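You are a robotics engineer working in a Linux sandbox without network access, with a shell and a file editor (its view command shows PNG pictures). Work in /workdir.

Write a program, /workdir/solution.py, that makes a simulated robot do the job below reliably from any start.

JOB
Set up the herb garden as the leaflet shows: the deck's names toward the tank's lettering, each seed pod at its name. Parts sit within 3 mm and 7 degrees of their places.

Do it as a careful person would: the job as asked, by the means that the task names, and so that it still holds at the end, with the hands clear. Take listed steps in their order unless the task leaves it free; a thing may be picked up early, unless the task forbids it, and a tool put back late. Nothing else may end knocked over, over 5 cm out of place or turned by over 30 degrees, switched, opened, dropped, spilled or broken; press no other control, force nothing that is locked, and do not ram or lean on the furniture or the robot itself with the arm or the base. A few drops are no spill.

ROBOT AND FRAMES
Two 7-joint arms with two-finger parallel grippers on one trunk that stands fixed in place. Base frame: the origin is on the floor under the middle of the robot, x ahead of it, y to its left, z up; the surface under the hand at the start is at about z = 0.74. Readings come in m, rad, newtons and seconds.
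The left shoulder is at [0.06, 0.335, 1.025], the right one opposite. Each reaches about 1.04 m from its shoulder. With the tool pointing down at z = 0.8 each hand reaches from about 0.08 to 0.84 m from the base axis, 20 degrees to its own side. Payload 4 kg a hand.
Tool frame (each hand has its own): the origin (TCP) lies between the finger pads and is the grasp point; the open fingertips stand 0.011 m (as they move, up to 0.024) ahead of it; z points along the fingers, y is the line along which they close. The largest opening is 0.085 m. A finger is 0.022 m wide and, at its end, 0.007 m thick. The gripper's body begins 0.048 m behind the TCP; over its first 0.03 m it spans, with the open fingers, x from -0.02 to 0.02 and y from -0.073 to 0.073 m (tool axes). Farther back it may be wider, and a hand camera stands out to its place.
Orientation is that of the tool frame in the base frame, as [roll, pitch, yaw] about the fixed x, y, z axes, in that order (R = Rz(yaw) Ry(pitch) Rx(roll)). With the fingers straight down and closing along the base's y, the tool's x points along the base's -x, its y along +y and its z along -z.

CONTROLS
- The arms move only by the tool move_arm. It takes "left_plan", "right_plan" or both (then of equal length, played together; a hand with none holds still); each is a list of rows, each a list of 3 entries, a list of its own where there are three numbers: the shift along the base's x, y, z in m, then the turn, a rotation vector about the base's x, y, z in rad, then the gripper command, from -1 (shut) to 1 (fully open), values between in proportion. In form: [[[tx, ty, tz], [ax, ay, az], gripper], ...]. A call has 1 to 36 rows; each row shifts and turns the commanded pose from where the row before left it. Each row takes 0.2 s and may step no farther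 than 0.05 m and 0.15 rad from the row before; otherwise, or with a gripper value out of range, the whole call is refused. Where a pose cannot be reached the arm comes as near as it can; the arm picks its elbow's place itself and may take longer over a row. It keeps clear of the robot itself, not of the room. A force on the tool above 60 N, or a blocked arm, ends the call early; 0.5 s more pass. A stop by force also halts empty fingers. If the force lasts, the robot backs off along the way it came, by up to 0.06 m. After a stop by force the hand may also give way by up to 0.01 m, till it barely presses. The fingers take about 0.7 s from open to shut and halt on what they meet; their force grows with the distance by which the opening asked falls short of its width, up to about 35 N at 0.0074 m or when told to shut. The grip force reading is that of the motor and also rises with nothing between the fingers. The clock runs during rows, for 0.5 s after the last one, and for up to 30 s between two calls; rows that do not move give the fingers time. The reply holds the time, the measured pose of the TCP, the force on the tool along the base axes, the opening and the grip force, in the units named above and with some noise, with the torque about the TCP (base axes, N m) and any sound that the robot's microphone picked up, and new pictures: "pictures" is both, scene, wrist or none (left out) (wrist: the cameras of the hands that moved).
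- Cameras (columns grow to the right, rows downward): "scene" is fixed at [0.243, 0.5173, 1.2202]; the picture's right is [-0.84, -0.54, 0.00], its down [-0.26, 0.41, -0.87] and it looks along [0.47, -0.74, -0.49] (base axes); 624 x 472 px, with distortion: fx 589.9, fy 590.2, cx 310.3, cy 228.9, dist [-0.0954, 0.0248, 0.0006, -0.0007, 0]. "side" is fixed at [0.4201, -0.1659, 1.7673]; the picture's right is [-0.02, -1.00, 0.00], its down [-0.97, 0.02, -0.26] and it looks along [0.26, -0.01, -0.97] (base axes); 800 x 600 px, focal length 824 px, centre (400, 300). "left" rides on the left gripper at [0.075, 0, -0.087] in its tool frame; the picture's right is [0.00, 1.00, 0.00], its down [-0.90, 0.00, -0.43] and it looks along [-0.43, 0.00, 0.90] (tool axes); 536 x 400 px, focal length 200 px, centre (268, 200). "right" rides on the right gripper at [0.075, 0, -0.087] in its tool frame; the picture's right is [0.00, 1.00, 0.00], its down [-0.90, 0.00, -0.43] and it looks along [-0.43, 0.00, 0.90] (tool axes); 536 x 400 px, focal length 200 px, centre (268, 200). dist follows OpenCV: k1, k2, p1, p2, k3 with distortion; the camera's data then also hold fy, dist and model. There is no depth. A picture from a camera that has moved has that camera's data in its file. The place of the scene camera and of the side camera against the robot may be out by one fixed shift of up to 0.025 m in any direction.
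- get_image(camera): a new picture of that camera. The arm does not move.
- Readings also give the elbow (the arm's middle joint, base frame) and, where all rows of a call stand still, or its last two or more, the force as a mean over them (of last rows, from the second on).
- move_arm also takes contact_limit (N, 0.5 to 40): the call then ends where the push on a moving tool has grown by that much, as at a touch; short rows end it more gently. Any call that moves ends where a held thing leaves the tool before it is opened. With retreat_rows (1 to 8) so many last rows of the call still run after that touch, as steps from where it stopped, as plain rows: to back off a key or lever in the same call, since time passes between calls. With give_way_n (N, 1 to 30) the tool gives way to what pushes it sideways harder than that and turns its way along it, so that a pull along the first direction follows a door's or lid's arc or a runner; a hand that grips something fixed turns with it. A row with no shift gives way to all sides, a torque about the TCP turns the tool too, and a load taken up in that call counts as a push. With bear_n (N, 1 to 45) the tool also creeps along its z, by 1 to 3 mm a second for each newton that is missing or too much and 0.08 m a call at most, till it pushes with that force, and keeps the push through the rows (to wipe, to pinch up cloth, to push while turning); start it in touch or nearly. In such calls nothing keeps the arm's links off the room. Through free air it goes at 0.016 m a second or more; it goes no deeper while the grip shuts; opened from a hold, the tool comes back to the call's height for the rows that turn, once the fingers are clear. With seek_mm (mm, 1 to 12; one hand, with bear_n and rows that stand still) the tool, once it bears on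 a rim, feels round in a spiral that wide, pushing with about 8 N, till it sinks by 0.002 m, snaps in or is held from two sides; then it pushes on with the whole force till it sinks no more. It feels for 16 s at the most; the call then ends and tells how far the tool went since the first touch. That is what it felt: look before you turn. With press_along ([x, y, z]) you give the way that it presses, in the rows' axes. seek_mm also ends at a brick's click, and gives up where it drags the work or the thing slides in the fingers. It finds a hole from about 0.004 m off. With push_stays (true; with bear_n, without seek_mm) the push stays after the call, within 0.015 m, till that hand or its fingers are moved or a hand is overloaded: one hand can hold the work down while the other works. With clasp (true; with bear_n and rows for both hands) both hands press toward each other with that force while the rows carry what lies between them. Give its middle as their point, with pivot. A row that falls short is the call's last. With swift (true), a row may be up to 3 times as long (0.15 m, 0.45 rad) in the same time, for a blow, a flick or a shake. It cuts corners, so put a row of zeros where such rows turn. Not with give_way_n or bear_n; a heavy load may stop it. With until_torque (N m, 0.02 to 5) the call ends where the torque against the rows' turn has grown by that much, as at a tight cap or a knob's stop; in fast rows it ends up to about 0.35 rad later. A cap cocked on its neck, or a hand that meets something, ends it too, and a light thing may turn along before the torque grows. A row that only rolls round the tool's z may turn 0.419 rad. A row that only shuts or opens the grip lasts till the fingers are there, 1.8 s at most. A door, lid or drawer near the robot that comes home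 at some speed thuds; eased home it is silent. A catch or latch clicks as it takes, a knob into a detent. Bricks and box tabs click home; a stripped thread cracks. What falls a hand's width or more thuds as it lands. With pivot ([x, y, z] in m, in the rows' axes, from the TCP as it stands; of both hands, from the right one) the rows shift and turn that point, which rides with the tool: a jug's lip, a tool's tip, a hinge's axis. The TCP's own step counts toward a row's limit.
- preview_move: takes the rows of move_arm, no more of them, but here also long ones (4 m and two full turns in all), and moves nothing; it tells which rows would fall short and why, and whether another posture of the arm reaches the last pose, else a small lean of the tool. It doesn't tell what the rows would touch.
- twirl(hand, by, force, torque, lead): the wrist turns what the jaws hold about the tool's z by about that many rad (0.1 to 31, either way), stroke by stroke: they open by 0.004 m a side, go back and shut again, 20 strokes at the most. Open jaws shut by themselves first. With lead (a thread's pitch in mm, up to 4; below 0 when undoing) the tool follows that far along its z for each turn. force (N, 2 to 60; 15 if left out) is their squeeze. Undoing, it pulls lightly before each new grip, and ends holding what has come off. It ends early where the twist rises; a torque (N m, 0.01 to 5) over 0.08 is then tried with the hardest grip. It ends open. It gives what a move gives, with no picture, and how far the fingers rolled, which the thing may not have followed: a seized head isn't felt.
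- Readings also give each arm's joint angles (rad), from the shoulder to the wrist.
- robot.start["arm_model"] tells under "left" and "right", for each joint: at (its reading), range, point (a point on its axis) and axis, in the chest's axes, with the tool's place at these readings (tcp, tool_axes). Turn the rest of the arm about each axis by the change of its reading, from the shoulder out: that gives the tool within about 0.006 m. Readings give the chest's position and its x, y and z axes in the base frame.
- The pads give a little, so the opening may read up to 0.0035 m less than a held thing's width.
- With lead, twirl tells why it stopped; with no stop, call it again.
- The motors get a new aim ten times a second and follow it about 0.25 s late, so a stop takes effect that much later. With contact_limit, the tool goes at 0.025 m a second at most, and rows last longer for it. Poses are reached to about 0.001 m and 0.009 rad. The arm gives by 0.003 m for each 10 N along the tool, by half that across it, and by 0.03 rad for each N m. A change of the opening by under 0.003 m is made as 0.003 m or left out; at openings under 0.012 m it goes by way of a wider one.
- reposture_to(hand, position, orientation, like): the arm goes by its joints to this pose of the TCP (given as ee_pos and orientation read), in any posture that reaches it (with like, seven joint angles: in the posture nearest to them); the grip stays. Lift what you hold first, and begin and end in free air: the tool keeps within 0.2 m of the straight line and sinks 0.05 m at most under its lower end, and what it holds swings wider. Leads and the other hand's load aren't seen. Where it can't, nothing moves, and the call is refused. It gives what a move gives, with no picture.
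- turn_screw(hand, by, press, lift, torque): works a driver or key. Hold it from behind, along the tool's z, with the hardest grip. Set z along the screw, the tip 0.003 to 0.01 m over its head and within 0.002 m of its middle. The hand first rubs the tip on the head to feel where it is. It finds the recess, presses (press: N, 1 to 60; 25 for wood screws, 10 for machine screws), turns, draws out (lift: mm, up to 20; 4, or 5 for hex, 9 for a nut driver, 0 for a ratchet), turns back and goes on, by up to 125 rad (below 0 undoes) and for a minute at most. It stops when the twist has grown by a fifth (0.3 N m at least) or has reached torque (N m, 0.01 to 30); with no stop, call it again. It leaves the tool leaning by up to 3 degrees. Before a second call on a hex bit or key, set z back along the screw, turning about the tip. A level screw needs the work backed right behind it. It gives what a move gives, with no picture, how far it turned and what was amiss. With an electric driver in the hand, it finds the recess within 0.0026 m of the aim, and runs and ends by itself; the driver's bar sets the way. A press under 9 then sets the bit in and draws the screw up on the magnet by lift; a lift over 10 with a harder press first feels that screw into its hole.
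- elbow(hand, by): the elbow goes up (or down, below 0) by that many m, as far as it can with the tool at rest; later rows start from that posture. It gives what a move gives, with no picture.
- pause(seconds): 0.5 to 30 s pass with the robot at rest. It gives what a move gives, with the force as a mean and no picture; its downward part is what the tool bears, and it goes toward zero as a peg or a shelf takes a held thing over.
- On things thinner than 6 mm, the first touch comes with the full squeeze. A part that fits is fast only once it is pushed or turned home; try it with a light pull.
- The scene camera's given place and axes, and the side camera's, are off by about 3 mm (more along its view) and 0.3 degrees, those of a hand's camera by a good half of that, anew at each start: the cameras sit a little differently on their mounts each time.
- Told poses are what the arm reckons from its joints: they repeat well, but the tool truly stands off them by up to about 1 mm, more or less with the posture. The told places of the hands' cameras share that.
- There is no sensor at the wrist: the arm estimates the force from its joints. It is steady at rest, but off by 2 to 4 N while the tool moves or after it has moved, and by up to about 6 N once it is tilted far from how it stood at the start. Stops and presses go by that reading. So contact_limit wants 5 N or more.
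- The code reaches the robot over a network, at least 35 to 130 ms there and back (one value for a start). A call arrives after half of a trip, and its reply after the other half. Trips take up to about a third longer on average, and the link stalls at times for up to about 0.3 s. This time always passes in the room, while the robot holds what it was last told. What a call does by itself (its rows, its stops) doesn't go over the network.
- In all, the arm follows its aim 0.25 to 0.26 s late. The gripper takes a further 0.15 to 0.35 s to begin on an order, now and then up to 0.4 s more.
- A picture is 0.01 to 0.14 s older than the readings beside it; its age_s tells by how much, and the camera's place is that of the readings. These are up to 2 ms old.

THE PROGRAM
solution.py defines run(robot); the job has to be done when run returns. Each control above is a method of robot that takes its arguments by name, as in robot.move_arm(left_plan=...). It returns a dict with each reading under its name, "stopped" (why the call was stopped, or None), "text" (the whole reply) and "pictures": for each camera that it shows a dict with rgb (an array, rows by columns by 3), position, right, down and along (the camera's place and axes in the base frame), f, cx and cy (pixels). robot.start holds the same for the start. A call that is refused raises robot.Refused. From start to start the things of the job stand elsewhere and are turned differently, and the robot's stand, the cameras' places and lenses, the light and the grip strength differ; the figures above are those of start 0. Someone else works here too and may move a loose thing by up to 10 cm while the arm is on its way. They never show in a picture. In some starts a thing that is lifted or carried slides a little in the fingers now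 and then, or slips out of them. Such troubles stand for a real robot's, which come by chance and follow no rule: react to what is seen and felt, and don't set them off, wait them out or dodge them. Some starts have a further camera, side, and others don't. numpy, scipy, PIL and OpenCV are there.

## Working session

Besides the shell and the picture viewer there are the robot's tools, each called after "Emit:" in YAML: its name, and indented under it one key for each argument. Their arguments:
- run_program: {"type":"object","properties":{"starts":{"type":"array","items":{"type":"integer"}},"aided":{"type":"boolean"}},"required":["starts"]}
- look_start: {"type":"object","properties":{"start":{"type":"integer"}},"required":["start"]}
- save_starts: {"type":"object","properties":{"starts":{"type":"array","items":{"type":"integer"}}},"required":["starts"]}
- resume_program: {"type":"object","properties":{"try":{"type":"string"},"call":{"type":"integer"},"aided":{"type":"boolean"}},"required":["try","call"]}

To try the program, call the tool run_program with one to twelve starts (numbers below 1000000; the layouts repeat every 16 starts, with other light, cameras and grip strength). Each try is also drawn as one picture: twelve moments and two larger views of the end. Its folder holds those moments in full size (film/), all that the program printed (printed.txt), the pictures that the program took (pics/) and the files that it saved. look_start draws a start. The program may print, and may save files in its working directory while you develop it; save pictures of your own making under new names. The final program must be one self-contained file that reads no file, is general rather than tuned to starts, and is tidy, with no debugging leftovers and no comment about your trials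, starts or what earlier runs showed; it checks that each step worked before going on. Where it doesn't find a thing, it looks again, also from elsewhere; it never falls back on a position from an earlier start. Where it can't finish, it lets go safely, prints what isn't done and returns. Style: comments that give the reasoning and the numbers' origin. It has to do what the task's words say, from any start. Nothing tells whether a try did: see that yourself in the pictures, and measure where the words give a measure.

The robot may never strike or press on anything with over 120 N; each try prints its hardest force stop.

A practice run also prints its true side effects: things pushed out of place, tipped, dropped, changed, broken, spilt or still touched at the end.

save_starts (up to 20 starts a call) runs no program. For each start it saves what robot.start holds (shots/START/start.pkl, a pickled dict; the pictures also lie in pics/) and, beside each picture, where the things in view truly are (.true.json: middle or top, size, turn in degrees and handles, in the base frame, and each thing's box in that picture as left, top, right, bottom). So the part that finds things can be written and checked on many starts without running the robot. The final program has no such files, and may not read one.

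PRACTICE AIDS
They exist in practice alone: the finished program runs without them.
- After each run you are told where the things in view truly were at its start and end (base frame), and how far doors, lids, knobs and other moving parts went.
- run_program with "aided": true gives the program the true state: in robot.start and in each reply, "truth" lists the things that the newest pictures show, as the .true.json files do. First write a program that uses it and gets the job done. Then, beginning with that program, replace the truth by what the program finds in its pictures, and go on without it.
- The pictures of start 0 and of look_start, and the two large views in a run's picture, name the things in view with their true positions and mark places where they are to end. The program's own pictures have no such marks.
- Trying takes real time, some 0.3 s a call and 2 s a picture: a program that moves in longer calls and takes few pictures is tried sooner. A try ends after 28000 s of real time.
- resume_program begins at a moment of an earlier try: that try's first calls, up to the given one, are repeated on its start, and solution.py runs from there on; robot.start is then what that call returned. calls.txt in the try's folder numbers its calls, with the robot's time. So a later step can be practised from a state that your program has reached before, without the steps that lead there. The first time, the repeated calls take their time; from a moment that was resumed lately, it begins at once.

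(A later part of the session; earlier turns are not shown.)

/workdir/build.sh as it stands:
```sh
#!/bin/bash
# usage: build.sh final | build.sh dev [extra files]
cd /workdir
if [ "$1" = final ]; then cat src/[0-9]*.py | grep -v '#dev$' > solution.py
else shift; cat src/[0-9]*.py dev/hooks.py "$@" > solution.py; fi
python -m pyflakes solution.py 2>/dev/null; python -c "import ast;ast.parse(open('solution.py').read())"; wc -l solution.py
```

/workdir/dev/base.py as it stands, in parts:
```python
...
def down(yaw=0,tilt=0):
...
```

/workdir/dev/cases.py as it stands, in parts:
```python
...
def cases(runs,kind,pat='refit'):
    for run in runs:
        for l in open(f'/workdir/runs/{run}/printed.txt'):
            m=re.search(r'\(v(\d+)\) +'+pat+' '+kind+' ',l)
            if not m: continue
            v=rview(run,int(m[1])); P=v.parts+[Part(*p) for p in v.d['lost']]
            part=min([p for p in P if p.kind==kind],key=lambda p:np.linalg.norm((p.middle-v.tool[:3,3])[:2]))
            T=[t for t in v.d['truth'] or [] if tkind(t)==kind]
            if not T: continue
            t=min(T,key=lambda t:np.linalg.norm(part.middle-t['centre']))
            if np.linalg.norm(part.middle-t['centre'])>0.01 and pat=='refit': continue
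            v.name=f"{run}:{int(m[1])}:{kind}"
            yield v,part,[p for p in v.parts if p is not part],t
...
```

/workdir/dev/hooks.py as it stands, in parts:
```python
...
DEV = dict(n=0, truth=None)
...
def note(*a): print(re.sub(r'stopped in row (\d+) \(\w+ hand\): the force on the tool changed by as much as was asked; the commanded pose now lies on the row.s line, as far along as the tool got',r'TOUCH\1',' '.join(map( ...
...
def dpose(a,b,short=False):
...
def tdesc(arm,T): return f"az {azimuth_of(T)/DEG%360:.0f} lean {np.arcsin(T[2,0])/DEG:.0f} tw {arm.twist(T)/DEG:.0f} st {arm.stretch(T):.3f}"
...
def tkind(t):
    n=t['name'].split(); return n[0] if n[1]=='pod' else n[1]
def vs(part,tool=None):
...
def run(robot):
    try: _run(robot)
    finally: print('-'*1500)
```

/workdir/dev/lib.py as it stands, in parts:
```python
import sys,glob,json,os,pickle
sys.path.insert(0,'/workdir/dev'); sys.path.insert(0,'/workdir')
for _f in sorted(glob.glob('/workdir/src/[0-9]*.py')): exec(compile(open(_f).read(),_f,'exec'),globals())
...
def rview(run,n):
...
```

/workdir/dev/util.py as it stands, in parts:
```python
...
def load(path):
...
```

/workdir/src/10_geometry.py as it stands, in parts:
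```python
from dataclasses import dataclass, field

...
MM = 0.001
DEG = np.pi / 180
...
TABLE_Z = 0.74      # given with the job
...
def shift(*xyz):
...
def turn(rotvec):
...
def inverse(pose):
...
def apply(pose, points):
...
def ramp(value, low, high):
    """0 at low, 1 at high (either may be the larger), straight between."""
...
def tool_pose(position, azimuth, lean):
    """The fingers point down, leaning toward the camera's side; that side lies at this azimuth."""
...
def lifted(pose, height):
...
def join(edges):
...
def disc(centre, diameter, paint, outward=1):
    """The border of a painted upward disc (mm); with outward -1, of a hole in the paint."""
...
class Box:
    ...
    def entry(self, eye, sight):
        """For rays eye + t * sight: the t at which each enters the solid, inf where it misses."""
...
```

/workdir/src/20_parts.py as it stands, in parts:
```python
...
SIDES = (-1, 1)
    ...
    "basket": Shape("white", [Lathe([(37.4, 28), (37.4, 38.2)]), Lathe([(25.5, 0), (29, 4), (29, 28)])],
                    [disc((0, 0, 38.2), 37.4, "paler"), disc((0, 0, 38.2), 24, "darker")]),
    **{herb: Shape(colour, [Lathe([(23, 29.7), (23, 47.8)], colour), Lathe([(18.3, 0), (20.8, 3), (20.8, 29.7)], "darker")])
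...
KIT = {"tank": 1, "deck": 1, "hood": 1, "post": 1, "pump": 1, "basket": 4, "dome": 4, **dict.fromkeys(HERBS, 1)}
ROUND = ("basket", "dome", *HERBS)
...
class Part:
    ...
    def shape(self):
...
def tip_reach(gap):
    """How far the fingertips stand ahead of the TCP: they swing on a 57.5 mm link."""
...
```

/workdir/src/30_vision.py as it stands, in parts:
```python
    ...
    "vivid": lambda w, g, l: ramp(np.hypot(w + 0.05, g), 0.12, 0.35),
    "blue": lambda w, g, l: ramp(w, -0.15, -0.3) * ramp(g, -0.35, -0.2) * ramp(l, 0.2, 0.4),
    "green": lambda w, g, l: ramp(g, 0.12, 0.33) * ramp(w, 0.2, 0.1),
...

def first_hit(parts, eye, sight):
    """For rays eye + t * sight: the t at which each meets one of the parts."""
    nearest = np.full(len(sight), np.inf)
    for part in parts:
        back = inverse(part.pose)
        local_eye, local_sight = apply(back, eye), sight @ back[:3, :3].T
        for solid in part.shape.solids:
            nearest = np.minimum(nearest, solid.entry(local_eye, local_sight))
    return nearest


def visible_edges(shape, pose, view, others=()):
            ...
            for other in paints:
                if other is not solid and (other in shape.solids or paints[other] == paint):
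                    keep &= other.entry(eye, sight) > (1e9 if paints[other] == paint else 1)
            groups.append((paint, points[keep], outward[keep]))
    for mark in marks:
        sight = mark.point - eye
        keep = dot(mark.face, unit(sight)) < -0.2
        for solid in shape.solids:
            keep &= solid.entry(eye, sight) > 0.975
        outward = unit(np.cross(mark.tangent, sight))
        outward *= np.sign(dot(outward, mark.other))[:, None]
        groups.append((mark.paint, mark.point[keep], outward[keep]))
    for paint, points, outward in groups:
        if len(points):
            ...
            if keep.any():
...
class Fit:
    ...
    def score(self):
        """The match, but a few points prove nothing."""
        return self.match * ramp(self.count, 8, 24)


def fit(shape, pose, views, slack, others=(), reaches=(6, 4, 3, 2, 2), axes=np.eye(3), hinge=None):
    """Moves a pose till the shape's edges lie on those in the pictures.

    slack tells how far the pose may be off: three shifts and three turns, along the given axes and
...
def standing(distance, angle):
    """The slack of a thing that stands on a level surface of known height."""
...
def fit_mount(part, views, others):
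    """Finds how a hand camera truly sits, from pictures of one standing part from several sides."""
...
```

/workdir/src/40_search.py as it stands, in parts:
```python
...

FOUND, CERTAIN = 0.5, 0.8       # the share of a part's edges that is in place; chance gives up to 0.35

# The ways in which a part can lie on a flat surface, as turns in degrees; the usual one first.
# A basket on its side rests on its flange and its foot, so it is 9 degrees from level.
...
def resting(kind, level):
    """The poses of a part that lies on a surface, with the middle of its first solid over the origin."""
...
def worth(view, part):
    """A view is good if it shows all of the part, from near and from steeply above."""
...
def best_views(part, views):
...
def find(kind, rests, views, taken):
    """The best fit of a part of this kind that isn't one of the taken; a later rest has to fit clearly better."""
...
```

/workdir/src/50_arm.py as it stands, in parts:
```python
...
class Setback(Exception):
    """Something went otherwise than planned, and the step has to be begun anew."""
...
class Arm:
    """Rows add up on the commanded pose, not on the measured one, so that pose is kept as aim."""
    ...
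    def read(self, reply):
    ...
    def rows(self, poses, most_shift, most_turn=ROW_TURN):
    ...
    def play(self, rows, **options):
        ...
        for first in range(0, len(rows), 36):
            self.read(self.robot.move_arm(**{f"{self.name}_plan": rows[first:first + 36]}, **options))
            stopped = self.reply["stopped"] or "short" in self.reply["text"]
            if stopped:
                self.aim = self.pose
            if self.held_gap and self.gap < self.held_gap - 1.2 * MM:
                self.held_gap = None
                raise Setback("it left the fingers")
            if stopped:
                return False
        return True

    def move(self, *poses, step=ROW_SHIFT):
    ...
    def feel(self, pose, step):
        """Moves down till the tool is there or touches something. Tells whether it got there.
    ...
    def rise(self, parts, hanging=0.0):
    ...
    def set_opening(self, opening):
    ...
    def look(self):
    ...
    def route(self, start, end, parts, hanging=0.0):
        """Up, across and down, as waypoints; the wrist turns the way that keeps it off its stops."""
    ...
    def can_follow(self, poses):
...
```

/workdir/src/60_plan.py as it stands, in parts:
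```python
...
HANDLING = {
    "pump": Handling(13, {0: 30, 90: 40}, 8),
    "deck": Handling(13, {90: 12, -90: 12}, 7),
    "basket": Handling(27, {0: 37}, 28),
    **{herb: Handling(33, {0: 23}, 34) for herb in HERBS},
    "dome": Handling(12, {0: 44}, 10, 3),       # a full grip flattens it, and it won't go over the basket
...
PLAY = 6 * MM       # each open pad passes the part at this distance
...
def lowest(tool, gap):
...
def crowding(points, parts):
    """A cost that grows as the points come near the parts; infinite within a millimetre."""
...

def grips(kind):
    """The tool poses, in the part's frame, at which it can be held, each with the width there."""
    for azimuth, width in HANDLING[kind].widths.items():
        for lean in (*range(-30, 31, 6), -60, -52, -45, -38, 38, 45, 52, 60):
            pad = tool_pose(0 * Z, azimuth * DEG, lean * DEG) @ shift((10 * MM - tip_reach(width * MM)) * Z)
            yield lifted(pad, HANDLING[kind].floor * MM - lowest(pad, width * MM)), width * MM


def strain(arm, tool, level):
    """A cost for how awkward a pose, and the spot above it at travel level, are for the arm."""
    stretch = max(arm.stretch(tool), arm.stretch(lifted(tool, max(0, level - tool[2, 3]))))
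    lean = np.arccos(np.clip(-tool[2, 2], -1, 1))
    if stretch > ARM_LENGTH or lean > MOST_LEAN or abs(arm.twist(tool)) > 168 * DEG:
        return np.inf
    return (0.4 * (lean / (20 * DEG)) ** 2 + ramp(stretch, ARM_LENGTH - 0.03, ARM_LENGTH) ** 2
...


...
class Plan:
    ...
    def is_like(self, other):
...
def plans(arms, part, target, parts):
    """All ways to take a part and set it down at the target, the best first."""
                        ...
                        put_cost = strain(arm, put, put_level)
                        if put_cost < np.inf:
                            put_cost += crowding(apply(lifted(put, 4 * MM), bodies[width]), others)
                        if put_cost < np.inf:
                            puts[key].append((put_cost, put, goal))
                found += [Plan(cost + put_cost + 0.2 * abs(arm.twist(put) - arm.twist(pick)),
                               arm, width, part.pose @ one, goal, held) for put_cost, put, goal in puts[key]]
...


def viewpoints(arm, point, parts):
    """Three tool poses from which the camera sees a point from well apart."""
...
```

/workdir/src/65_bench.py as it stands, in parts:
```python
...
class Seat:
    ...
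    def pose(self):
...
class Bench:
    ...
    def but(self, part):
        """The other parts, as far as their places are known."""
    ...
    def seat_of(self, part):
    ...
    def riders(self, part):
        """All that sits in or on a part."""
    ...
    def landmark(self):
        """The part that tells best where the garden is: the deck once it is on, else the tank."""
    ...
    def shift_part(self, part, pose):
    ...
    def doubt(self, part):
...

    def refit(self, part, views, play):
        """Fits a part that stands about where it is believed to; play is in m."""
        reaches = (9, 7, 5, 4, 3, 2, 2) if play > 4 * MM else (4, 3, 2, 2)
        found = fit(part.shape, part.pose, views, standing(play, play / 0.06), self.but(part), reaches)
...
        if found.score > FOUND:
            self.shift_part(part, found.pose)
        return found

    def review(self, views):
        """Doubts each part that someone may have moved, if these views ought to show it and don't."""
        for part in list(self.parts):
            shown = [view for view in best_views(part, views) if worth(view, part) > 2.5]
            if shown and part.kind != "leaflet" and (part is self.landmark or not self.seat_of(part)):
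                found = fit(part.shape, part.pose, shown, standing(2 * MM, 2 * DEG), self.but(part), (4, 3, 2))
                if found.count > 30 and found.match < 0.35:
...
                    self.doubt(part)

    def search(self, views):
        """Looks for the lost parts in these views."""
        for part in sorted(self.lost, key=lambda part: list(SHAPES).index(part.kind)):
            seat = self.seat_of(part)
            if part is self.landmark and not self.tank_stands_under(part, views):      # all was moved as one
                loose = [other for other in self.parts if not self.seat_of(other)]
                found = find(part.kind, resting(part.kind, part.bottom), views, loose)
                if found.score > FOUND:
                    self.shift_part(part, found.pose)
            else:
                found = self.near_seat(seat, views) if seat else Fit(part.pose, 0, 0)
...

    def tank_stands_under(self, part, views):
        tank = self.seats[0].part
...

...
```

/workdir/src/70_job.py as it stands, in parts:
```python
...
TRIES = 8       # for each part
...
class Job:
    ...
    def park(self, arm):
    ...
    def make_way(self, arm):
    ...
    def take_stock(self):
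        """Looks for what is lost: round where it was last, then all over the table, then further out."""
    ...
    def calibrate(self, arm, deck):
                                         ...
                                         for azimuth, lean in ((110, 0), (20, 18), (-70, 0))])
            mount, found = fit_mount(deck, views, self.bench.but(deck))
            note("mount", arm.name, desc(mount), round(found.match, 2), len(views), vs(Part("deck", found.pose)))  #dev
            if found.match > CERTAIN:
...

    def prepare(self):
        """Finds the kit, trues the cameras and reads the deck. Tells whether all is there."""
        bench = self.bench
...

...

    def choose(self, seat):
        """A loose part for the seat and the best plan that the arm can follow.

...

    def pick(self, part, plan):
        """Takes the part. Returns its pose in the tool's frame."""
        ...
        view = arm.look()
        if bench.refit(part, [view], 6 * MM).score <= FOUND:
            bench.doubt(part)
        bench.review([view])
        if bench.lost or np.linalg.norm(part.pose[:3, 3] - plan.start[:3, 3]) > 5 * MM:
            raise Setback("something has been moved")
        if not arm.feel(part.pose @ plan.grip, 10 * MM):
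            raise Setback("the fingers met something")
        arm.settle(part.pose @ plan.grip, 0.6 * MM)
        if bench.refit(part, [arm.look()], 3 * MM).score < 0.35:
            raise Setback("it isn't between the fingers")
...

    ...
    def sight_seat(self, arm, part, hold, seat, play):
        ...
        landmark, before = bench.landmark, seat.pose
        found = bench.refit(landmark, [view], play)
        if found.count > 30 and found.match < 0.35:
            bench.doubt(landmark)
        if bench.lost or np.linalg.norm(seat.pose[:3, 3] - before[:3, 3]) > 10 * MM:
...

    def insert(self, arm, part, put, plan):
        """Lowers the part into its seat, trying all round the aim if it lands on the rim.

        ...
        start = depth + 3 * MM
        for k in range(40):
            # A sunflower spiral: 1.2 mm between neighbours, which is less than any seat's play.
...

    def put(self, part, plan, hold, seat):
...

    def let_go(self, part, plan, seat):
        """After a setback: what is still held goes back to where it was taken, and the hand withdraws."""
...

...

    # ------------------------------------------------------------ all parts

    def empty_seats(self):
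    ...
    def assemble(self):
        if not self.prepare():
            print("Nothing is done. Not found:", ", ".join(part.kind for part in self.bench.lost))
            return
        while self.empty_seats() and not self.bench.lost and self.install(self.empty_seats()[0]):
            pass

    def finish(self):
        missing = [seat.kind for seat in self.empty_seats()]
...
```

```bash
cd /workdir && cat > dev/ed.py <<'E'
def sub(f,a,b,n=1):
    f='/workdir/'+f; s=open(f).read(); assert s.count(a)>=1,(f,a); assert n!=1 or s.count(a)==1,(f,a,s.count(a)); open(f,'w').write(s.replace(a,b))
def between(f,a,b,new):
    f='/workdir/'+f; s=open(f).read(); i=s.index(a); j=s.index(b,i) if b else len(s); open(f,'w').write(s[:i]+new+s[j:])
G,K,V,S,A,P,B,J=('src/'+n+'.py' for n in '10_geometry 20_parts 30_vision 40_search 50_arm 60_plan 65_bench 70_job'.split())
H='dev/hooks.py'
E
python - <<'E'
import sys; sys.path.insert(0,'/workdir/dev')
from ed import *
sub(K,'disc((0, 0, 38.2), 24, "darker")','disc((0, 0, 35.5), 24.3, "darker")')
sub(V,"            keep &= solid.entry(eye, sight) > 0.975\n","            keep &= solid.entry(eye, sight) > 1 - 6 * MM / np.linalg.norm(sight, axis=1)    # some lie sunken\n")
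sub(V,'''"blue": lambda w, g, l: ramp(w, -0.15, -0.3) * ramp(g, -0.35, -0.2) * ramp(l, 0.2, 0.4),''','''"blue": lambda w, g, l: ramp(w * np.minimum(l, 1.2), -0.04, -0.14) * ramp(g, -0.35, -0.2),''')
sub(V,'''        return self.match * ramp(self.count, 8, 24)
''','''        return self.match * ramp(self.count, 8, 24)

    @property
    def refuted(self):
        return self.count > 24 and self.match < CHANCE
''')
sub(V,'''def first_hit(''','''CHANCE, FOUND, CERTAIN = 0.35, 0.5, 0.8     # shares of a part's edges that are in place


def first_hit(''')
sub(S,'''FOUND, CERTAIN = 0.5, 0.8       # the share of a part's edges that is in place; chance gives up to 0.35

''','')
between(B,"    def refit(","    def review(",'''    def refit(self, part, views, play):
        """Fits a part that stands about where it is believed to; play is in m.

        A wide search may catch on a neighbouring edge, so it has to fit clearly better than a narrow one.
        """
        found, wide = (fit(part.shape, part.pose, views, standing(play, play / 0.06), self.but(part), reaches)
                       for reaches in ((4, 3, 2, 2), (9, 7, 5, 4, 3, 2, 2)))
        if play > 4 * MM and wide.score > found.score + 0.15:
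            found = wide
        note(" refit", part.kind, f"m{found.match:.2f} n{found.count:.0f}", dpose(part.pose, found.pose), vs(Part(part.kind, found.pose)))  #dev
        if found.score > FOUND:
            self.shift_part(part, found.pose)
        return found

''')
sub(B,"if found.count > 30 and found.match < 0.35:","if found.refuted:")
sub(B,'''            if part is self.landmark and not self.tank_stands_under(part, views):      # all was moved as one
                loose = [other for other in self.parts if not self.seat_of(other)]
                found = find(part.kind, resting(part.kind, part.bottom), views, loose)
                if found.score > FOUND:
                    self.shift_part(part, found.pose)
''','''            if part is self.landmark and (self.riders(part) or not self.tank_stands_under(part, views)):
                found = self.whole_garden(views)
''')
sub(B,'''    def tank_stands_under(''','''    def whole_garden(self, views):
        """Finds the garden, which moves as one, by its landmark."""
        part = self.landmark
        loose = [other for other in self.parts if not self.seat_of(other)]
        found = find(part.kind, resting(part.kind, part.bottom), views, loose)
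        if found.score > CHANCE:
            self.shift_part(part, found.pose)
        return self.refit(part, best_views(part, views), 2 * MM)

    def tank_stands_under(''')
sub(J,"if bench.refit(part, [arm.look()], 3 * MM).score < 0.35:","if bench.refit(part, [arm.look()], 3 * MM).refuted:")
sub(J,'''        found = bench.refit(landmark, [view], play)
        if found.count > 30 and found.match < 0.35:
''','''        if bench.refit(landmark, [view], play).refuted:
''')
sub(J,"for k in range(40):","for k in range(25):")
sub(H,"return n[0] if n[1]=='pod' else n[1]","return n[0] if n[1]=='pod' else 'hood' if n[1]=='lamp' else n[1]")
sub(H,"'-'*1500","'-'*2400")
E
./build.sh dev; cat > /tmp/a5.py <<'E'
import sys,time; sys.path.insert(0,'/workdir/dev')
from cases import *
run='013_start11'; v=rview(run,30)
st=pickle.load(open(f"/workdir/shots/11/start.pkl",'rb'))
class R: start=st
arms=[Arm(R,'right'),Arm(R,'left')]
deck=[p for p in v.parts if p.kind=='deck'][0]
for k in ('basket','dome','post'):
    p=[p for p in v.parts if p.kind==k][0]; t=time.time(); o=plans(arms,p,deck.pose@shift(-.098,.006,-.017 if k=='basket' else .011),v.parts); print(k,len(o),time.time()-t)
E
python /tmp/a5.py
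```

```text
1506 solution.py
basket 1074 1.3070149421691895
dome 2909 2.362434148788452
post 12 0.13514494895935059
```

```bash
cd /workdir && python - <<'E'
import sys; sys.path.insert(0,'/workdir/dev')
from ed import *
sub(A,'''            self.read(self.robot.move_arm(**{f"{self.name}_plan": rows[first:first + 36]}, **options))
''','''            try:
                self.read(self.robot.move_arm(**{f"{self.name}_plan": rows[first:first + 36]}, **options))
            except self.robot.Refused as refusal:
                self.aim = self.pose
                raise Setback(refusal)
''')
between(P,"def grips(","def strain(",'''def grips(kind):
    """The tool poses, in the part's frame, at which it can be held, each with the width there.

    A part is stood up by taking it with the tool leaning one way and putting it down leaning the
    other; a lean of 135 degrees takes one that is upside down.
    """
    for azimuth, width in HANDLING[kind].widths.items():
        for lean in sorted({side * lean for side in SIDES for lean in (0, 6, 12, 18, 24, 30, 38, 45, 52, 60, 135)}):
            pad, upright = (tool_pose(0 * Z, azimuth * DEG, angle * DEG) @ shift((10 * MM - tip_reach(width * MM)) * Z)
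                            for angle in (lean, min(abs(lean), 180 - abs(lean))))
            yield lifted(pad, HANDLING[kind].floor * MM - lowest(upright, width * MM)), width * MM


''')
sub(P,'''                        if put_cost < np.inf:
                            put_cost += crowding(apply(lifted(put, 4 * MM), bodies[width]), others)
                        if put_cost < np.inf:
                            puts[key].append((put_cost, put, goal))
''','''                        if put_cost < np.inf and lowest(put, width) > TABLE_Z + MM:
                            put_cost += crowding(apply(lifted(put, 4 * MM), bodies[width]), others)
                            puts[key] += [(put_cost, put, goal)] * bool(put_cost < np.inf)
''')
sub(P,'''def viewpoints(''','''def stopovers(part, parts):
    """Poses for a part on free spots of the table in easy reach, the usual attitude and near spots first."""
    others = [other for other in parts if other is not part]
    spots = sorted((np.array([x, y, 0]) for x in (0.50, 0.57) for y in np.arange(-0.45, 0.3, 0.07)),
                   key=lambda spot: np.linalg.norm(spot - part.middle))
    outline = np.vstack([solid.edges.point for solid in part.shape.solids])
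    for rest in resting(part.kind, TABLE_Z)[:2]:
        yaws = [0] if part.kind in ROUND and rest[2, 2] > 0.9 else range(0, 360, 60)
        poses = [shift(spot) @ turn(yaw * DEG * Z) @ rest for spot in spots for yaw in yaws
                 if np.linalg.norm((spot - part.middle)[:2]) > 0.06]
        yield from [pose for pose in poses if crowding(apply(pose, outline), others) < 0.001][:12]     # 26 mm clear


def viewpoints(''')
between(J,"    def choose(","    def pick(",'''    def feasible(self, part, options):
        """The first of the plans that its arm can follow, by the robot's own preview."""
        bench = self.bench
        note(" options", len(options))  #dev
        while options:
            plan, arm = options[0], options[0].arm
            self.make_way(arm)
            if arm.can_follow(arm.route(arm.aim, plan.pick, bench.parts)
                              + arm.route(plan.pick, plan.put, bench.but(part), plan.hanging)):
                return plan
            options = [other for other in options[:200] if not other.is_like(plan)]

    def choose(self, seat):
        """A loose part for the seat and a plan for it.

        Seats are filled from the left, so the part that is worst for the right arm goes first.
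        """
        bench = self.bench
        for part in sorted(bench.loose(seat.kind), key=lambda part: -np.linalg.norm(part.middle - self.right.shoulder)):
            plan = self.feasible(part, sorted(plans(self.arms, part, seat.pose, bench.parts),
                                              key=lambda plan: plan.cost + sum(map(plan.is_like, seat.failures))))
            if plan:
                return part, plan

    def detour(self, seat):
        """Where no part can go to the seat directly: a plan to set one down better, or to clear its neighbours."""
        bench = self.bench
        for wanted in bench.loose(seat.kind):
            near = [part for part in bench.but(wanted) if part.kind not in ("tank", "leaflet") and not bench.seat_of(part)
                    and np.linalg.norm(part.middle - wanted.middle) < 0.1]
            for part in [wanted, *sorted(near, key=lambda part: np.linalg.norm(part.middle - wanted.middle))]:
                for stop in stopovers(part, bench.parts):
                    options = plans(self.arms, part, stop, bench.parts)
                    if options and (part is not wanted or stop[2, 2] > part.pose[2, 2] + 0.5
                                    or plans(self.arms, Part(part.kind, stop), seat.pose, bench.but(part))):
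                        plan = self.feasible(part, options)
                        if plan:
                            return part, plan

''')
between(J,"    def let_go(","    # ------------------------------------------------------------ all parts",'''    def set_down(self, part, plan, tool):
        """Lowers the part in the hand till it stands; tool is the pose at which it should."""
        arm, bench = plan.arm, self.bench
        arm.move(*arm.route(arm.aim, tool, bench.but(part) + bench.lost, plan.hanging)[:-1])
        arm.feel(lifted(tool, -2 * MM), 3 * MM)

    def let_go(self, part, plan):
        """Opens the hand and withdraws it. Where the part lies now has to be seen anew."""
        arm, bench = plan.arm, self.bench
        if arm.gap < plan.width + 3 * MM:       # it was in the hand, so it is somewhere below
            part.pose = shift(arm.pose[:2, 3] - plan.pick[:2, 3], 0) @ plan.start
        arm.set_opening(plan.width + 2 * PLAY)
        bench.doubt(part)
        arm.rise(bench.obstacles)

    def recover(self, part, plan, seat):
        """After a setback. What is still held goes back to where it was taken."""
        arm, bench = plan.arm, self.bench
        at_seat = np.linalg.norm(arm.pose[:2, 3] - (seat.pose @ plan.grip)[:2, 3]) < 0.06 and arm.gap < plan.width + 3 * MM
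        fell = not arm.held_gap
        with suppress(Setback):
            if arm.held_gap:
                self.set_down(part, plan, plan.pick)
        self.let_go(part, plan)
        if at_seat:     # the seat may not be where it was thought, or the part may have dropped into it
            bench.doubt(bench.landmark)
            if seat.under.kind != "tank":
                bench.doubt(seat.under.part)
            if fell and part.kind == seat.kind:
                part.pose, seat.part, seat.felt_home = seat.pose, part, False

    def install(self, seat):
        """One go at filling a seat. Tells whether another is worth it."""
        direct = self.choose(seat)
        part, plan = direct or self.detour(seat) or (None, None)
        if not plan:
            print(f"There is no way to take the {seat.kind} to its place.")
            return False
        note("==", part.kind, "DETOUR" * (not direct), plan.arm.name, f"cost {plan.cost:.1f}", tdesc(plan.arm, plan.pick), "->", tdesc(plan.arm, plan.put), DEV["time"])  #dev
        try:
            hold = self.pick(part, plan)
            if direct:
                self.put(part, plan, hold, seat)
            else:
                self.set_down(part, plan, plan.goal @ inverse(hold))
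                self.let_go(part, plan)
        except Setback as setback:
            print(f"The {part.kind}: {setback}.")
            note(" SETBACK", vs(part))  #dev
            self.recover(part, plan, seat)
        self.take_stock()
        if not seat.part:
            seat.failures.append(plan)
        return len(seat.failures) < TRIES

''')
between(J,"    def finish(",None,'''    def report(self):
        missing = [seat.kind for seat in self.empty_seats()] if self.bench.seats else list(KIT)
        if self.bench.lost:
            print("Not found: " + ", ".join(part.kind for part in self.bench.lost))
        print("Not in place: " + ", ".join(missing) if missing else "The garden is set up.")


def run(robot):
    job = Job(robot)
    try:
        job.assemble()
    except Setback as setback:
        print(f"Stopped: {setback}.")
    for arm in job.arms:
        with suppress(Setback):
            job.park(arm)
    job.report()
''')
sub(J,'''        if not self.prepare():
            print("Nothing is done. Not found:", ", ".join(part.kind for part in self.bench.lost))
            return
        while self.empty_seats() and not self.bench.lost and self.install(self.empty_seats()[0]):
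            pass
''','''        going = self.prepare()
        while going and self.empty_seats():
            going = self.install(self.empty_seats()[0])
''')
sub(G,"from dataclasses import","from contextlib import suppress\nfrom dataclasses import")
E
./build.sh dev; grep -n "bench.lost" src/70_job.py
```

```text
1567 solution.py
50:            for part in list(bench.lost) if aside is None else bench.lost[:1]:
51:                if part in bench.lost:
58:            if seat.part in bench.lost and seat.felt_home:
61:            elif seat.part in bench.lost:
90:        deck = next(part for part in bench.lost if part.kind == "deck")
105:        return not bench.lost
157:        if bench.lost or np.linalg.norm(part.pose[:3, 3] - plan.start[:3, 3]) > 5 * MM:
191:        if bench.lost or np.linalg.norm(seat.pose[:3, 3] - before[:3, 3]) > 10 * MM:
251:        arm.move(*arm.route(arm.aim, tool, bench.but(part) + bench.lost, plan.hanging)[:-1])
315:        if self.bench.lost:
316:            print("Not found: " + ", ".join(part.kind for part in self.bench.lost))
```

```bash
cd /workdir && python - <<'E'
import sys; sys.path.insert(0,'/workdir/dev')
from ed import *
between(B,"    def review(","    def search(",'''    def review(self, views):
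        """Doubts each part that someone may have moved, if these views ought to show it and don't."""
        missing = []
        for part in self.parts:
            shown = [view for view in best_views(part, views) if worth(view, part) > 2.5]
            if shown and part.kind != "leaflet" and (part is self.landmark or not self.seat_of(part)):
                found = fit(part.shape, part.pose, shown, standing(2 * MM, 2 * DEG), self.but(part), (4, 3, 2))
                missing += [part] * found.refuted
                if found.refuted: note(" DOUBT", part.kind, f"m{found.match:.2f} n{found.count:.0f}", vs(part))  #dev
        for part in missing:
            self.doubt(part)
        return missing

''')
sub(J,'''        if bench.refit(part, [view], 6 * MM).score <= FOUND:
            bench.doubt(part)
        bench.review([view])
        if bench.lost or np.linalg.norm(part.pose[:3, 3] - plan.start[:3, 3]) > 5 * MM:
            raise Setback("something has been moved")
''','''        seen = bench.refit(part, [view], 6 * MM).score > FOUND
        if bench.review([view]) or not seen or np.linalg.norm(part.pose[:3, 3] - plan.start[:3, 3]) > 5 * MM:
            raise Setback("things aren't where they were")
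''')
sub(J,'''        if bench.refit(landmark, [view], play).refuted:
            bench.doubt(landmark)
        if bench.lost or np.linalg.norm(seat.pose[:3, 3] - before[:3, 3]) > 10 * MM:
            raise Setback("the garden has been moved")
''','''        if bench.refit(landmark, [view], play).refuted or np.linalg.norm(seat.pose[:3, 3] - before[:3, 3]) > 10 * MM:
            raise Setback("the garden isn't where it was")
''')
sub(J,"        return not bench.lost\n","        return True\n")
sub(J,"Tells whether all is there.","Tells whether the deck was found.")
sub(J,"while going and self.empty_seats():","while going and self.bench.landmark and self.empty_seats():")
sub(J,'''            mount, found = fit_mount(deck, views, self.bench.but(deck))
''','''            if len(views) < 2:
                raise Setback("the deck is out of reach")
            mount, found = fit_mount(deck, views, self.bench.but(deck))
''')
sub(V,"return self.count > 24 and self.match < CHANCE","return bool(self.count > 24 and self.match < CHANCE)")
E
./build.sh dev
```

```text
1568 solution.py
```

Emit:
run_program:
  starts: [100,101,102,103,104,105,106,107,108,109,110,111]
  aided: true

```text
start 100: the program ran to its end; ended at 792 s after 569 calls; force stops 0; side effects: none; picture: runs/014_start100/film.png
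truly, at the start (base frame, m): garden tank middle [0.713, -0.16, 0.77], turned -92.0 degrees; water pump middle [0.52, 0.098, 0.763], turned -82.0 degrees; planting deck middle [0.525, -0.141, 0.754], turned -95.0 degrees; grow basket middle [0.642, 0.029, 0.759], turned -82.0 degrees; basil pod middle [0.55, -0.476, 0.764], turned -121.0 degrees; grow dome middle [0.612, -0.356, 0.758], turned -104.0 degrees; grow basket middle [0.675, 0.101, 0.759], turned -105.0 degrees; dill pod middle [0.528, -0.339, 0.764], turned -90.0 degrees; grow dome middle [0.768, -0.443, 0.758], turned -80.0 degrees; grow basket middle [0.725, 0.028, 0.759], turned -103.0 degrees; chive pod middle [0.455, -0.364, 0.764], turned -100.0 degrees; grow dome middle [0.783, -0.36, 0.758], turned -96.0 degrees; grow basket middle [0.835, 0.106, 0.759], turned -81.0 degrees; thyme pod middle [0.64, -0.436, 0.764], turned -61.0 degrees; grow dome middle [0.709, -0.364, 0.758], turned -94.0 degrees; lamp post middle [0.575, 0.11, 0.747], turned 8.0 degrees
truly, at the end (base frame, m): garden tank middle [0.713, -0.16, 0.77], turned -92.0 degrees; water pump middle [0.701, -0.16, 0.767], turned -91.0 degrees; planting deck middle [0.701, -0.16, 0.807], turned -92.0 degrees; grow basket middle [0.704, -0.257, 0.795], turned -109.0 degrees; basil pod middle [0.708, -0.063, 0.804], turned -94.0 degrees; grow dome middle [0.704, -0.257, 0.822], turned -90.0 degrees; grow basket middle [0.706, -0.2, 0.795], turned -92.0 degrees; dill pod middle [0.708, -0.119, 0.804], turned -74.0 degrees; grow dome middle [0.709, -0.119, 0.822], turned -37.0 degrees; grow basket middle [0.708, -0.12, 0.795], turned -90.0 degrees; chive pod middle [0.705, -0.2, 0.804], turned -88.0 degrees; grow dome middle [0.709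, -0.061, 0.822], turned -68.0 degrees; grow basket middle [0.709, -0.062, 0.795], turned -122.0 degrees; thyme pod middle [0.704, -0.257, 0.804], turned -50.0 degrees; grow dome middle [0.706, -0.2, 0.822], turned -80.0 degrees; lamp post middle [0.768, -0.162, 0.845], turned -92.0 degrees
  (v118) search hood m0.87 n516 seated [767.0 -161.5 901.8 | 2.8 -0.3 -91.5]
The garden is set up.
-----------------------------------------------------------------------------------------------------------------------------------------------------------------------------------------------------------------------------------------------------------------------------------------------------------------------------------------------------------------------------------------------------------------------------------------------------------------------------------------------------------------------------------------------------------------------------------------------------------------------------------------------------------------------------------------------------------------------------------------------------------------------------------------------------------------------------------------------------------------------------------------------------------------------------------------------------------------------------------------------------------------------------------------------------------------------------------------------------------------------------------------------------------------------------------------------------------------------------------------------------------------------------------------------------------------------------------------------------------------------------------------------------------------------------------------------------------------------------------------------------------------------------------------------------------------------------------------------------------------------------------------------------------------------------------------------------------------------------------------------------------------------------------------------------------------------------------------------------------------------------------------------------------------------------------------------------------------------------------------------------------------------------------------------------------------------------------------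-------------------------------------------------------------------------------------------------------------------------------------------------------------------------------------------------------------------------------------------------------------------------------------------------------------------------------------------------------------------------------------------------------

start 101: the program ran to its end; ended at 812 s after 572 calls; force stops 0; side effects: none; picture: runs/014_start101/film.png
truly, at the start (base frame, m): garden tank middle [0.7, -0.168, 0.77], turned -97.0 degrees; water pump middle [0.466, 0.05, 0.763], turned -64.0 degrees; planting deck middle [0.5, -0.175, 0.754], turned -86.0 degrees; grow basket middle [0.647, 0.045, 0.759], turned -79.0 degrees; basil pod middle [0.466, -0.412, 0.764], turned -88.0 degrees; grow dome middle [0.61, -0.373, 0.758], turned -88.0 degrees; grow basket middle [0.797, 0.07, 0.759], turned -62.0 degrees; dill pod middle [0.54, -0.343, 0.764], turned -80.0 degrees; grow dome middle [0.578, -0.471, 0.758], turned -83.0 degrees; grow basket middle [0.714, 0.064, 0.759], turned -87.0 degrees; chive pod middle [0.439, -0.355, 0.764], turned -106.0 degrees; grow dome middle [0.773, -0.369, 0.758], turned -87.0 degrees; grow basket middle [0.646, 0.127, 0.759], turned -123.0 degrees; thyme pod middle [0.509, -0.437, 0.764], turned -90.0 degrees; grow dome middle [0.66, -0.445, 0.758], turned -83.0 degrees; lamp post middle [0.53, 0.088, 0.747], turned 7.0 degrees
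truly, at the end (base frame, m): garden tank middle [0.7, -0.168, 0.77], turned -97.0 degrees; water pump middle [0.688, -0.167, 0.767], turned -97.0 degrees; planting deck middle [0.687, -0.167, 0.807], turned -97.0 degrees; grow basket middle [0.68, -0.264, 0.795], turned -99.0 degrees; basil pod middle [0.706, -0.07, 0.804], turned -49.0 degrees; grow dome middle [0.688, -0.207, 0.822], turned -65.0 degrees; grow basket middle [0.706, -0.07, 0.795], turned -82.0 degrees; dill pod middle [0.697, -0.127, 0.804], turned -59.0 degrees; grow dome middle [0.681, -0.263, 0.822], turned -60.0 degrees; grow basket middle [0.697, -0.127, 0.795], turned -66.0 degrees; chive pod middle [0.687, -0.207, 0.804], turned -80.0 degrees; grow dome middle [0.706, -0.07, 0.822], turned -63.0 degrees; grow basket middle [0.688, -0.207, 0.795], turned -130.0 degrees; thyme pod middle [0.68, -0.263, 0.804], turned -64.0 degrees; grow dome middle [0.697, -0.126, 0.822], turned -60.0 degrees; lamp post middle [0.755, -0.175, 0.845], turned -97.0 degrees
)  (v120) search hood m0.94 n495 seated [753.9 -173.8 901.0 | 2.9 0.0 -97.0]
The garden is set up.
----------------------------------------------------------------------------------------------------------------------------------------------------------------------------------------------------------------------------------------------------------------------------------------------------------------------------------------------------------------------------------------------------------------------------------------------------------------------------------------------------------------------------------------------------------------------------------------------------------------------------------------------------------------------------------------------------------------------------------------------------------------------------------------------------------------------------------------------------------------------------------------------------------------------------------------------------------------------------------------------------------------------------------------------------------------------------------------------------------------------------------------------------------------------------------------------------------------------------------------------------------------------------------------------------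--------------------------------------------------------------------------------------------------------------------------------------------------------------------------------------------------------------------------------------------------------------------------------------------------------------------------------------------------------------------------------------------------------------------------------------------------------------------------------------------------------------------------------------------------------------------------------------------------------------------------------------------------------------------------------------------------------------------------------------------------------------------------------------------------------------------------------------------------------------------------------------------------------------------------------------------------------------------------------------------------------------------------------------------------------------------------------------------------------------------------------------------------------------------------------------------

start 102: the program ran to its end; ended at 798 s after 567 calls; force stops 0; side effects: none; picture: runs/014_start102/film.png
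truly, at the start (base frame, m): garden tank middle [0.72, -0.154, 0.77], turned -121.0 degrees; water pump middle [0.462, 0.066, 0.763], turned -111.0 degrees; planting deck middle [0.498, -0.145, 0.754], turned -90.0 degrees; grow basket middle [0.634, 0.035, 0.759], turned -89.0 degrees; basil pod middle [0.551, -0.467, 0.764], turned -97.0 degrees; grow dome middle [0.614, -0.36, 0.758], turned -109.0 degrees; grow basket middle [0.652, 0.094, 0.759], turned -77.0 degrees; dill pod middle [0.555, -0.347, 0.764], turned -89.0 degrees; grow dome middle [0.639, -0.464, 0.758], turned -96.0 degrees; grow basket middle [0.78, 0.036, 0.759], turned -66.0 degrees; chive pod middle [0.46, -0.375, 0.764], turned -110.0 degrees; grow dome middle [0.698, -0.363, 0.758], turned -90.0 degrees; grow basket middle [0.721, 0.113, 0.759], turned -108.0 degrees; thyme pod middle [0.552, -0.392, 0.764], turned -105.0 degrees; grow dome middle [0.779, -0.424, 0.758], turned -102.0 degrees; lamp post middle [0.562, 0.144, 0.747], turned 9.0 degrees
truly, at the end (base frame, m): garden tank middle [0.72, -0.154, 0.77], turned -121.0 degrees; water pump middle [0.709, -0.147, 0.767], turned -120.0 degrees; planting deck middle [0.709, -0.148, 0.807], turned -121.0 degrees; grow basket middle [0.664, -0.235, 0.795], turned -105.0 degrees; basil pod middle [0.764, -0.067, 0.804], turned -68.0 degrees; grow dome middle [0.664, -0.235, 0.822], turned -95.0 degrees; grow basket middle [0.694, -0.186, 0.795], turned -75.0 degrees; dill pod middle [0.735, -0.118, 0.804], turned -89.0 degrees; grow dome middle [0.694, -0.186, 0.822], turned -66.0 degrees; grow basket middle [0.765, -0.067, 0.795], turned -64.0 degrees; chive pod middle [0.695, -0.187, 0.804], turned -94.0 degrees; grow dome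 middle [0.735, -0.118, 0.822], turned -76.0 degrees; grow basket middle [0.735, -0.118, 0.795], turned -106.0 degrees; thyme pod middle [0.664, -0.236, 0.804], turned -88.0 degrees; grow dome middle [0.765, -0.067, 0.822], turned -72.0 degrees; lamp post middle [0.767, -0.182, 0.845], turned 59.0 degrees
 (v120) search hood m0.95 n502 seated [766.0 -182.1 901.2 | 2.8 -0.0 -120.7]
The garden is set up.
--------------------------------------------------------------------------------------------------------------------------------------------------------------------------------------------------------------------------------------------------------------------------------------------------------------------------------------------------------------------------------------------------------------------------------------------------------------------------------------------------------------------------------------------------------------------------------------------------------------------------------------------------------------------------------------------------------------------------------------------------------------------------------------------------------------------------------------------------------------------------------------------------------------------------------------------------------------------------------------------------------------------------------------------------------------------------------------------------------------------------------------------------------------------------------------------------------------------------------------------------------------------------------------------------------------------------------------------------------------------------------------------------------------------------------------------------------------------------------------------------------------------------------------------------------------------------------------------------------------------------------------------------------------------------------------------------------------------------------------------------------------------------------------------------------------------------------------------------------------------------------------------------------------------------------------------------------------------------------------------------------------------------------------------------------------------------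----------------------------------------------------------------------------------------------------------------------------------------------------------------------------------------------------------------------------------------------------------------------------------------------------------------------------------------------------------------------------------------------------------------------

start 103: the program ran to its end; ended at 903 s after 648 calls; force stops 0; side effects: none; picture: runs/014_start103/film.png
truly, at the start (base frame, m): garden tank middle [0.7, -0.185, 0.77], turned -91.0 degrees; water pump middle [0.504, 0.059, 0.763], turned -79.0 degrees; planting deck middle [0.529, -0.169, 0.754], turned -80.0 degrees; grow basket middle [0.653, 0.041, 0.759], turned -103.0 degrees; basil pod middle [0.451, -0.383, 0.764], turned -98.0 degrees; grow dome middle [0.612, -0.363, 0.758], turned -83.0 degrees; grow basket middle [0.645, 0.144, 0.759], turned -80.0 degrees; dill pod middle [0.526, -0.343, 0.764], turned -100.0 degrees; grow dome middle [0.619, -0.443, 0.758], turned -76.0 degrees; grow basket middle [0.739, 0.058, 0.759], turned -81.0 degrees; chive pod middle [0.475, -0.339, 0.764], turned -91.0 degrees; grow dome middle [0.742, -0.368, 0.758], turned -97.0 degrees; grow basket middle [0.818, 0.076, 0.759], turned -62.0 degrees; thyme pod middle [0.541, -0.408, 0.764], turned -75.0 degrees; grow dome middle [0.752, -0.466, 0.758], turned -93.0 degrees; lamp post middle [0.578, 0.137, 0.747], turned -10.0 degrees
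truly, at the end (base frame, m): garden tank middle [0.7, -0.185, 0.77], turned -91.0 degrees; water pump middle [0.686, -0.185, 0.767], turned -91.0 degrees; planting deck middle [0.687, -0.185, 0.807], turned -91.0 degrees; grow basket middle [0.691, -0.282, 0.795], turned -104.0 degrees; basil pod middle [0.695, -0.088, 0.804], turned -72.0 degrees; grow dome middle [0.692, -0.283, 0.822], turned -70.0 degrees; grow basket middle [0.692, -0.224, 0.795], turned -75.0 degrees; dill pod middle [0.694, -0.146, 0.804], turned -72.0 degrees; grow dome middle [0.693, -0.224, 0.822], turned -66.0 degrees; grow basket middle [0.694, -0.145, 0.795], turned -51.0 degrees; chive pod middle [0.693, -0.224, 0.804], turned -73.0 degrees; grow dome middle [0.694, -0.146, 0.822], turned -116.0 degrees; grow basket middle [0.695, -0.088, 0.795], turned -91.0 degrees; thyme pod middle [0.691, -0.282, 0.804], turned -60.0 degrees; grow dome middle [0.696, -0.088, 0.822], turned -50.0 degrees; lamp post middle [0.755, -0.187, 0.845], turned -91.0 degrees
)  (v119) search hood m0.95 n508 seated [753.9 -187.4 902.2 | 3.1 0.1 -91.1]
The garden is set up.
----------------------------------------------------------------------------------------------------------------------------------------------------------------------------------------------------------------------------------------------------------------------------------------------------------------------------------------------------------------------------------------------------------------------------------------------------------------------------------------------------------------------------------------------------------------------------------------------------------------------------------------------------------------------------------------------------------------------------------------------------------------------------------------------------------------------------------------------------------------------------------------------------------------------------------------------------------------------------------------------------------------------------------------------------------------------------------------------------------------------------------------------------------------------------------------------------------------------------------------------------------------------------------------------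--------------------------------------------------------------------------------------------------------------------------------------------------------------------------------------------------------------------------------------------------------------------------------------------------------------------------------------------------------------------------------------------------------------------------------------------------------------------------------------------------------------------------------------------------------------------------------------------------------------------------------------------------------------------------------------------------------------------------------------------------------------------------------------------------------------------------------------------------------------------------------------------------------------------------------------------------------------------------------------------------------------------------------------------------------------------------------------------------------------------------------------------------------------------------------------------------

start 104: the program ran to its end; ended at 826 s after 586 calls; force stops 0; side effects: none; picture: runs/014_start104/film.png
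truly, at the start (base frame, m): garden tank middle [0.713, -0.165, 0.77], turned -76.0 degrees; water pump middle [0.462, 0.039, 0.763], turned -95.0 degrees; planting deck middle [0.493, -0.175, 0.754], turned -91.0 degrees; grow basket middle [0.794, 0.024, 0.759], turned -86.0 degrees; basil pod middle [0.46, -0.429, 0.764], turned -94.0 degrees; grow dome middle [0.598, -0.364, 0.758], turned -50.0 degrees; grow basket middle [0.649, 0.06, 0.759], turned -112.0 degrees; dill pod middle [0.536, -0.354, 0.764], turned -74.0 degrees; grow dome middle [0.586, -0.456, 0.758], turned -87.0 degrees; grow basket middle [0.847, -0.024, 0.759], turned -88.0 degrees; chive pod middle [0.483, -0.351, 0.764], turned -96.0 degrees; grow dome middle [0.738, -0.369, 0.758], turned -83.0 degrees; grow basket middle [0.613, 0.168, 0.759], turned -114.0 degrees; thyme pod middle [0.651, -0.444, 0.764], turned -78.0 degrees; grow dome middle [0.757, -0.445, 0.758], turned -57.0 degrees; lamp post middle [0.52, 0.087, 0.747], turned 9.0 degrees
truly, at the end (base frame, m): garden tank middle [0.713, -0.165, 0.77], turned -76.0 degrees; water pump middle [0.7, -0.169, 0.767], turned -77.0 degrees; planting deck middle [0.701, -0.168, 0.807], turned -76.0 degrees; grow basket middle [0.698, -0.127, 0.795], turned -119.0 degrees; basil pod middle [0.685, -0.073, 0.804], turned -66.0 degrees; grow dome middle [0.729, -0.261, 0.822], turned -37.0 degrees; grow basket middle [0.729, -0.261, 0.795], turned -136.0 degrees; dill pod middle [0.698, -0.127, 0.804], turned -59.0 degrees; grow dome middle [0.716, -0.205, 0.822], turned -58.0 degrees; grow basket middle [0.684, -0.072, 0.795], turned -62.0 degrees; chive pod middle [0.716, -0.205, 0.804], turned -81.0 degrees; grow dome middle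 [0.698, -0.127, 0.822], turned -51.0 degrees; grow basket middle [0.716, -0.205, 0.795], turned -99.0 degrees; thyme pod middle [0.73, -0.261, 0.804], turned -66.0 degrees; grow dome middle [0.685, -0.072, 0.822], turned -29.0 degrees; lamp post middle [0.766, -0.153, 0.845], turned 104.0 degrees
)  (v125) search hood m0.96 n507 seated [765.9 -153.1 902.0 | 3.1 0.2 -76.5]
The garden is set up.
----------------------------------------------------------------------------------------------------------------------------------------------------------------------------------------------------------------------------------------------------------------------------------------------------------------------------------------------------------------------------------------------------------------------------------------------------------------------------------------------------------------------------------------------------------------------------------------------------------------------------------------------------------------------------------------------------------------------------------------------------------------------------------------------------------------------------------------------------------------------------------------------------------------------------------------------------------------------------------------------------------------------------------------------------------------------------------------------------------------------------------------------------------------------------------------------------------------------------------------------------------------------------------------------------------------------------------------------------------------------------------------------------------------------------------------------------------------------------------------------------------------------------------------------------------------------------------------------------------------------------------------------------------------------------------------------------------------------------------------------------------------------------------------------------------------------------------------------------------------------------------------------------------------------------------------------------------------------------------------------------------------------------------------------------------------------------------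--------------------------------------------------------------------------------------------------------------------------------------------------------------------------------------------------------------------------------------------------------------------------------------------------------------------------------------------------------------------------------------------------------------

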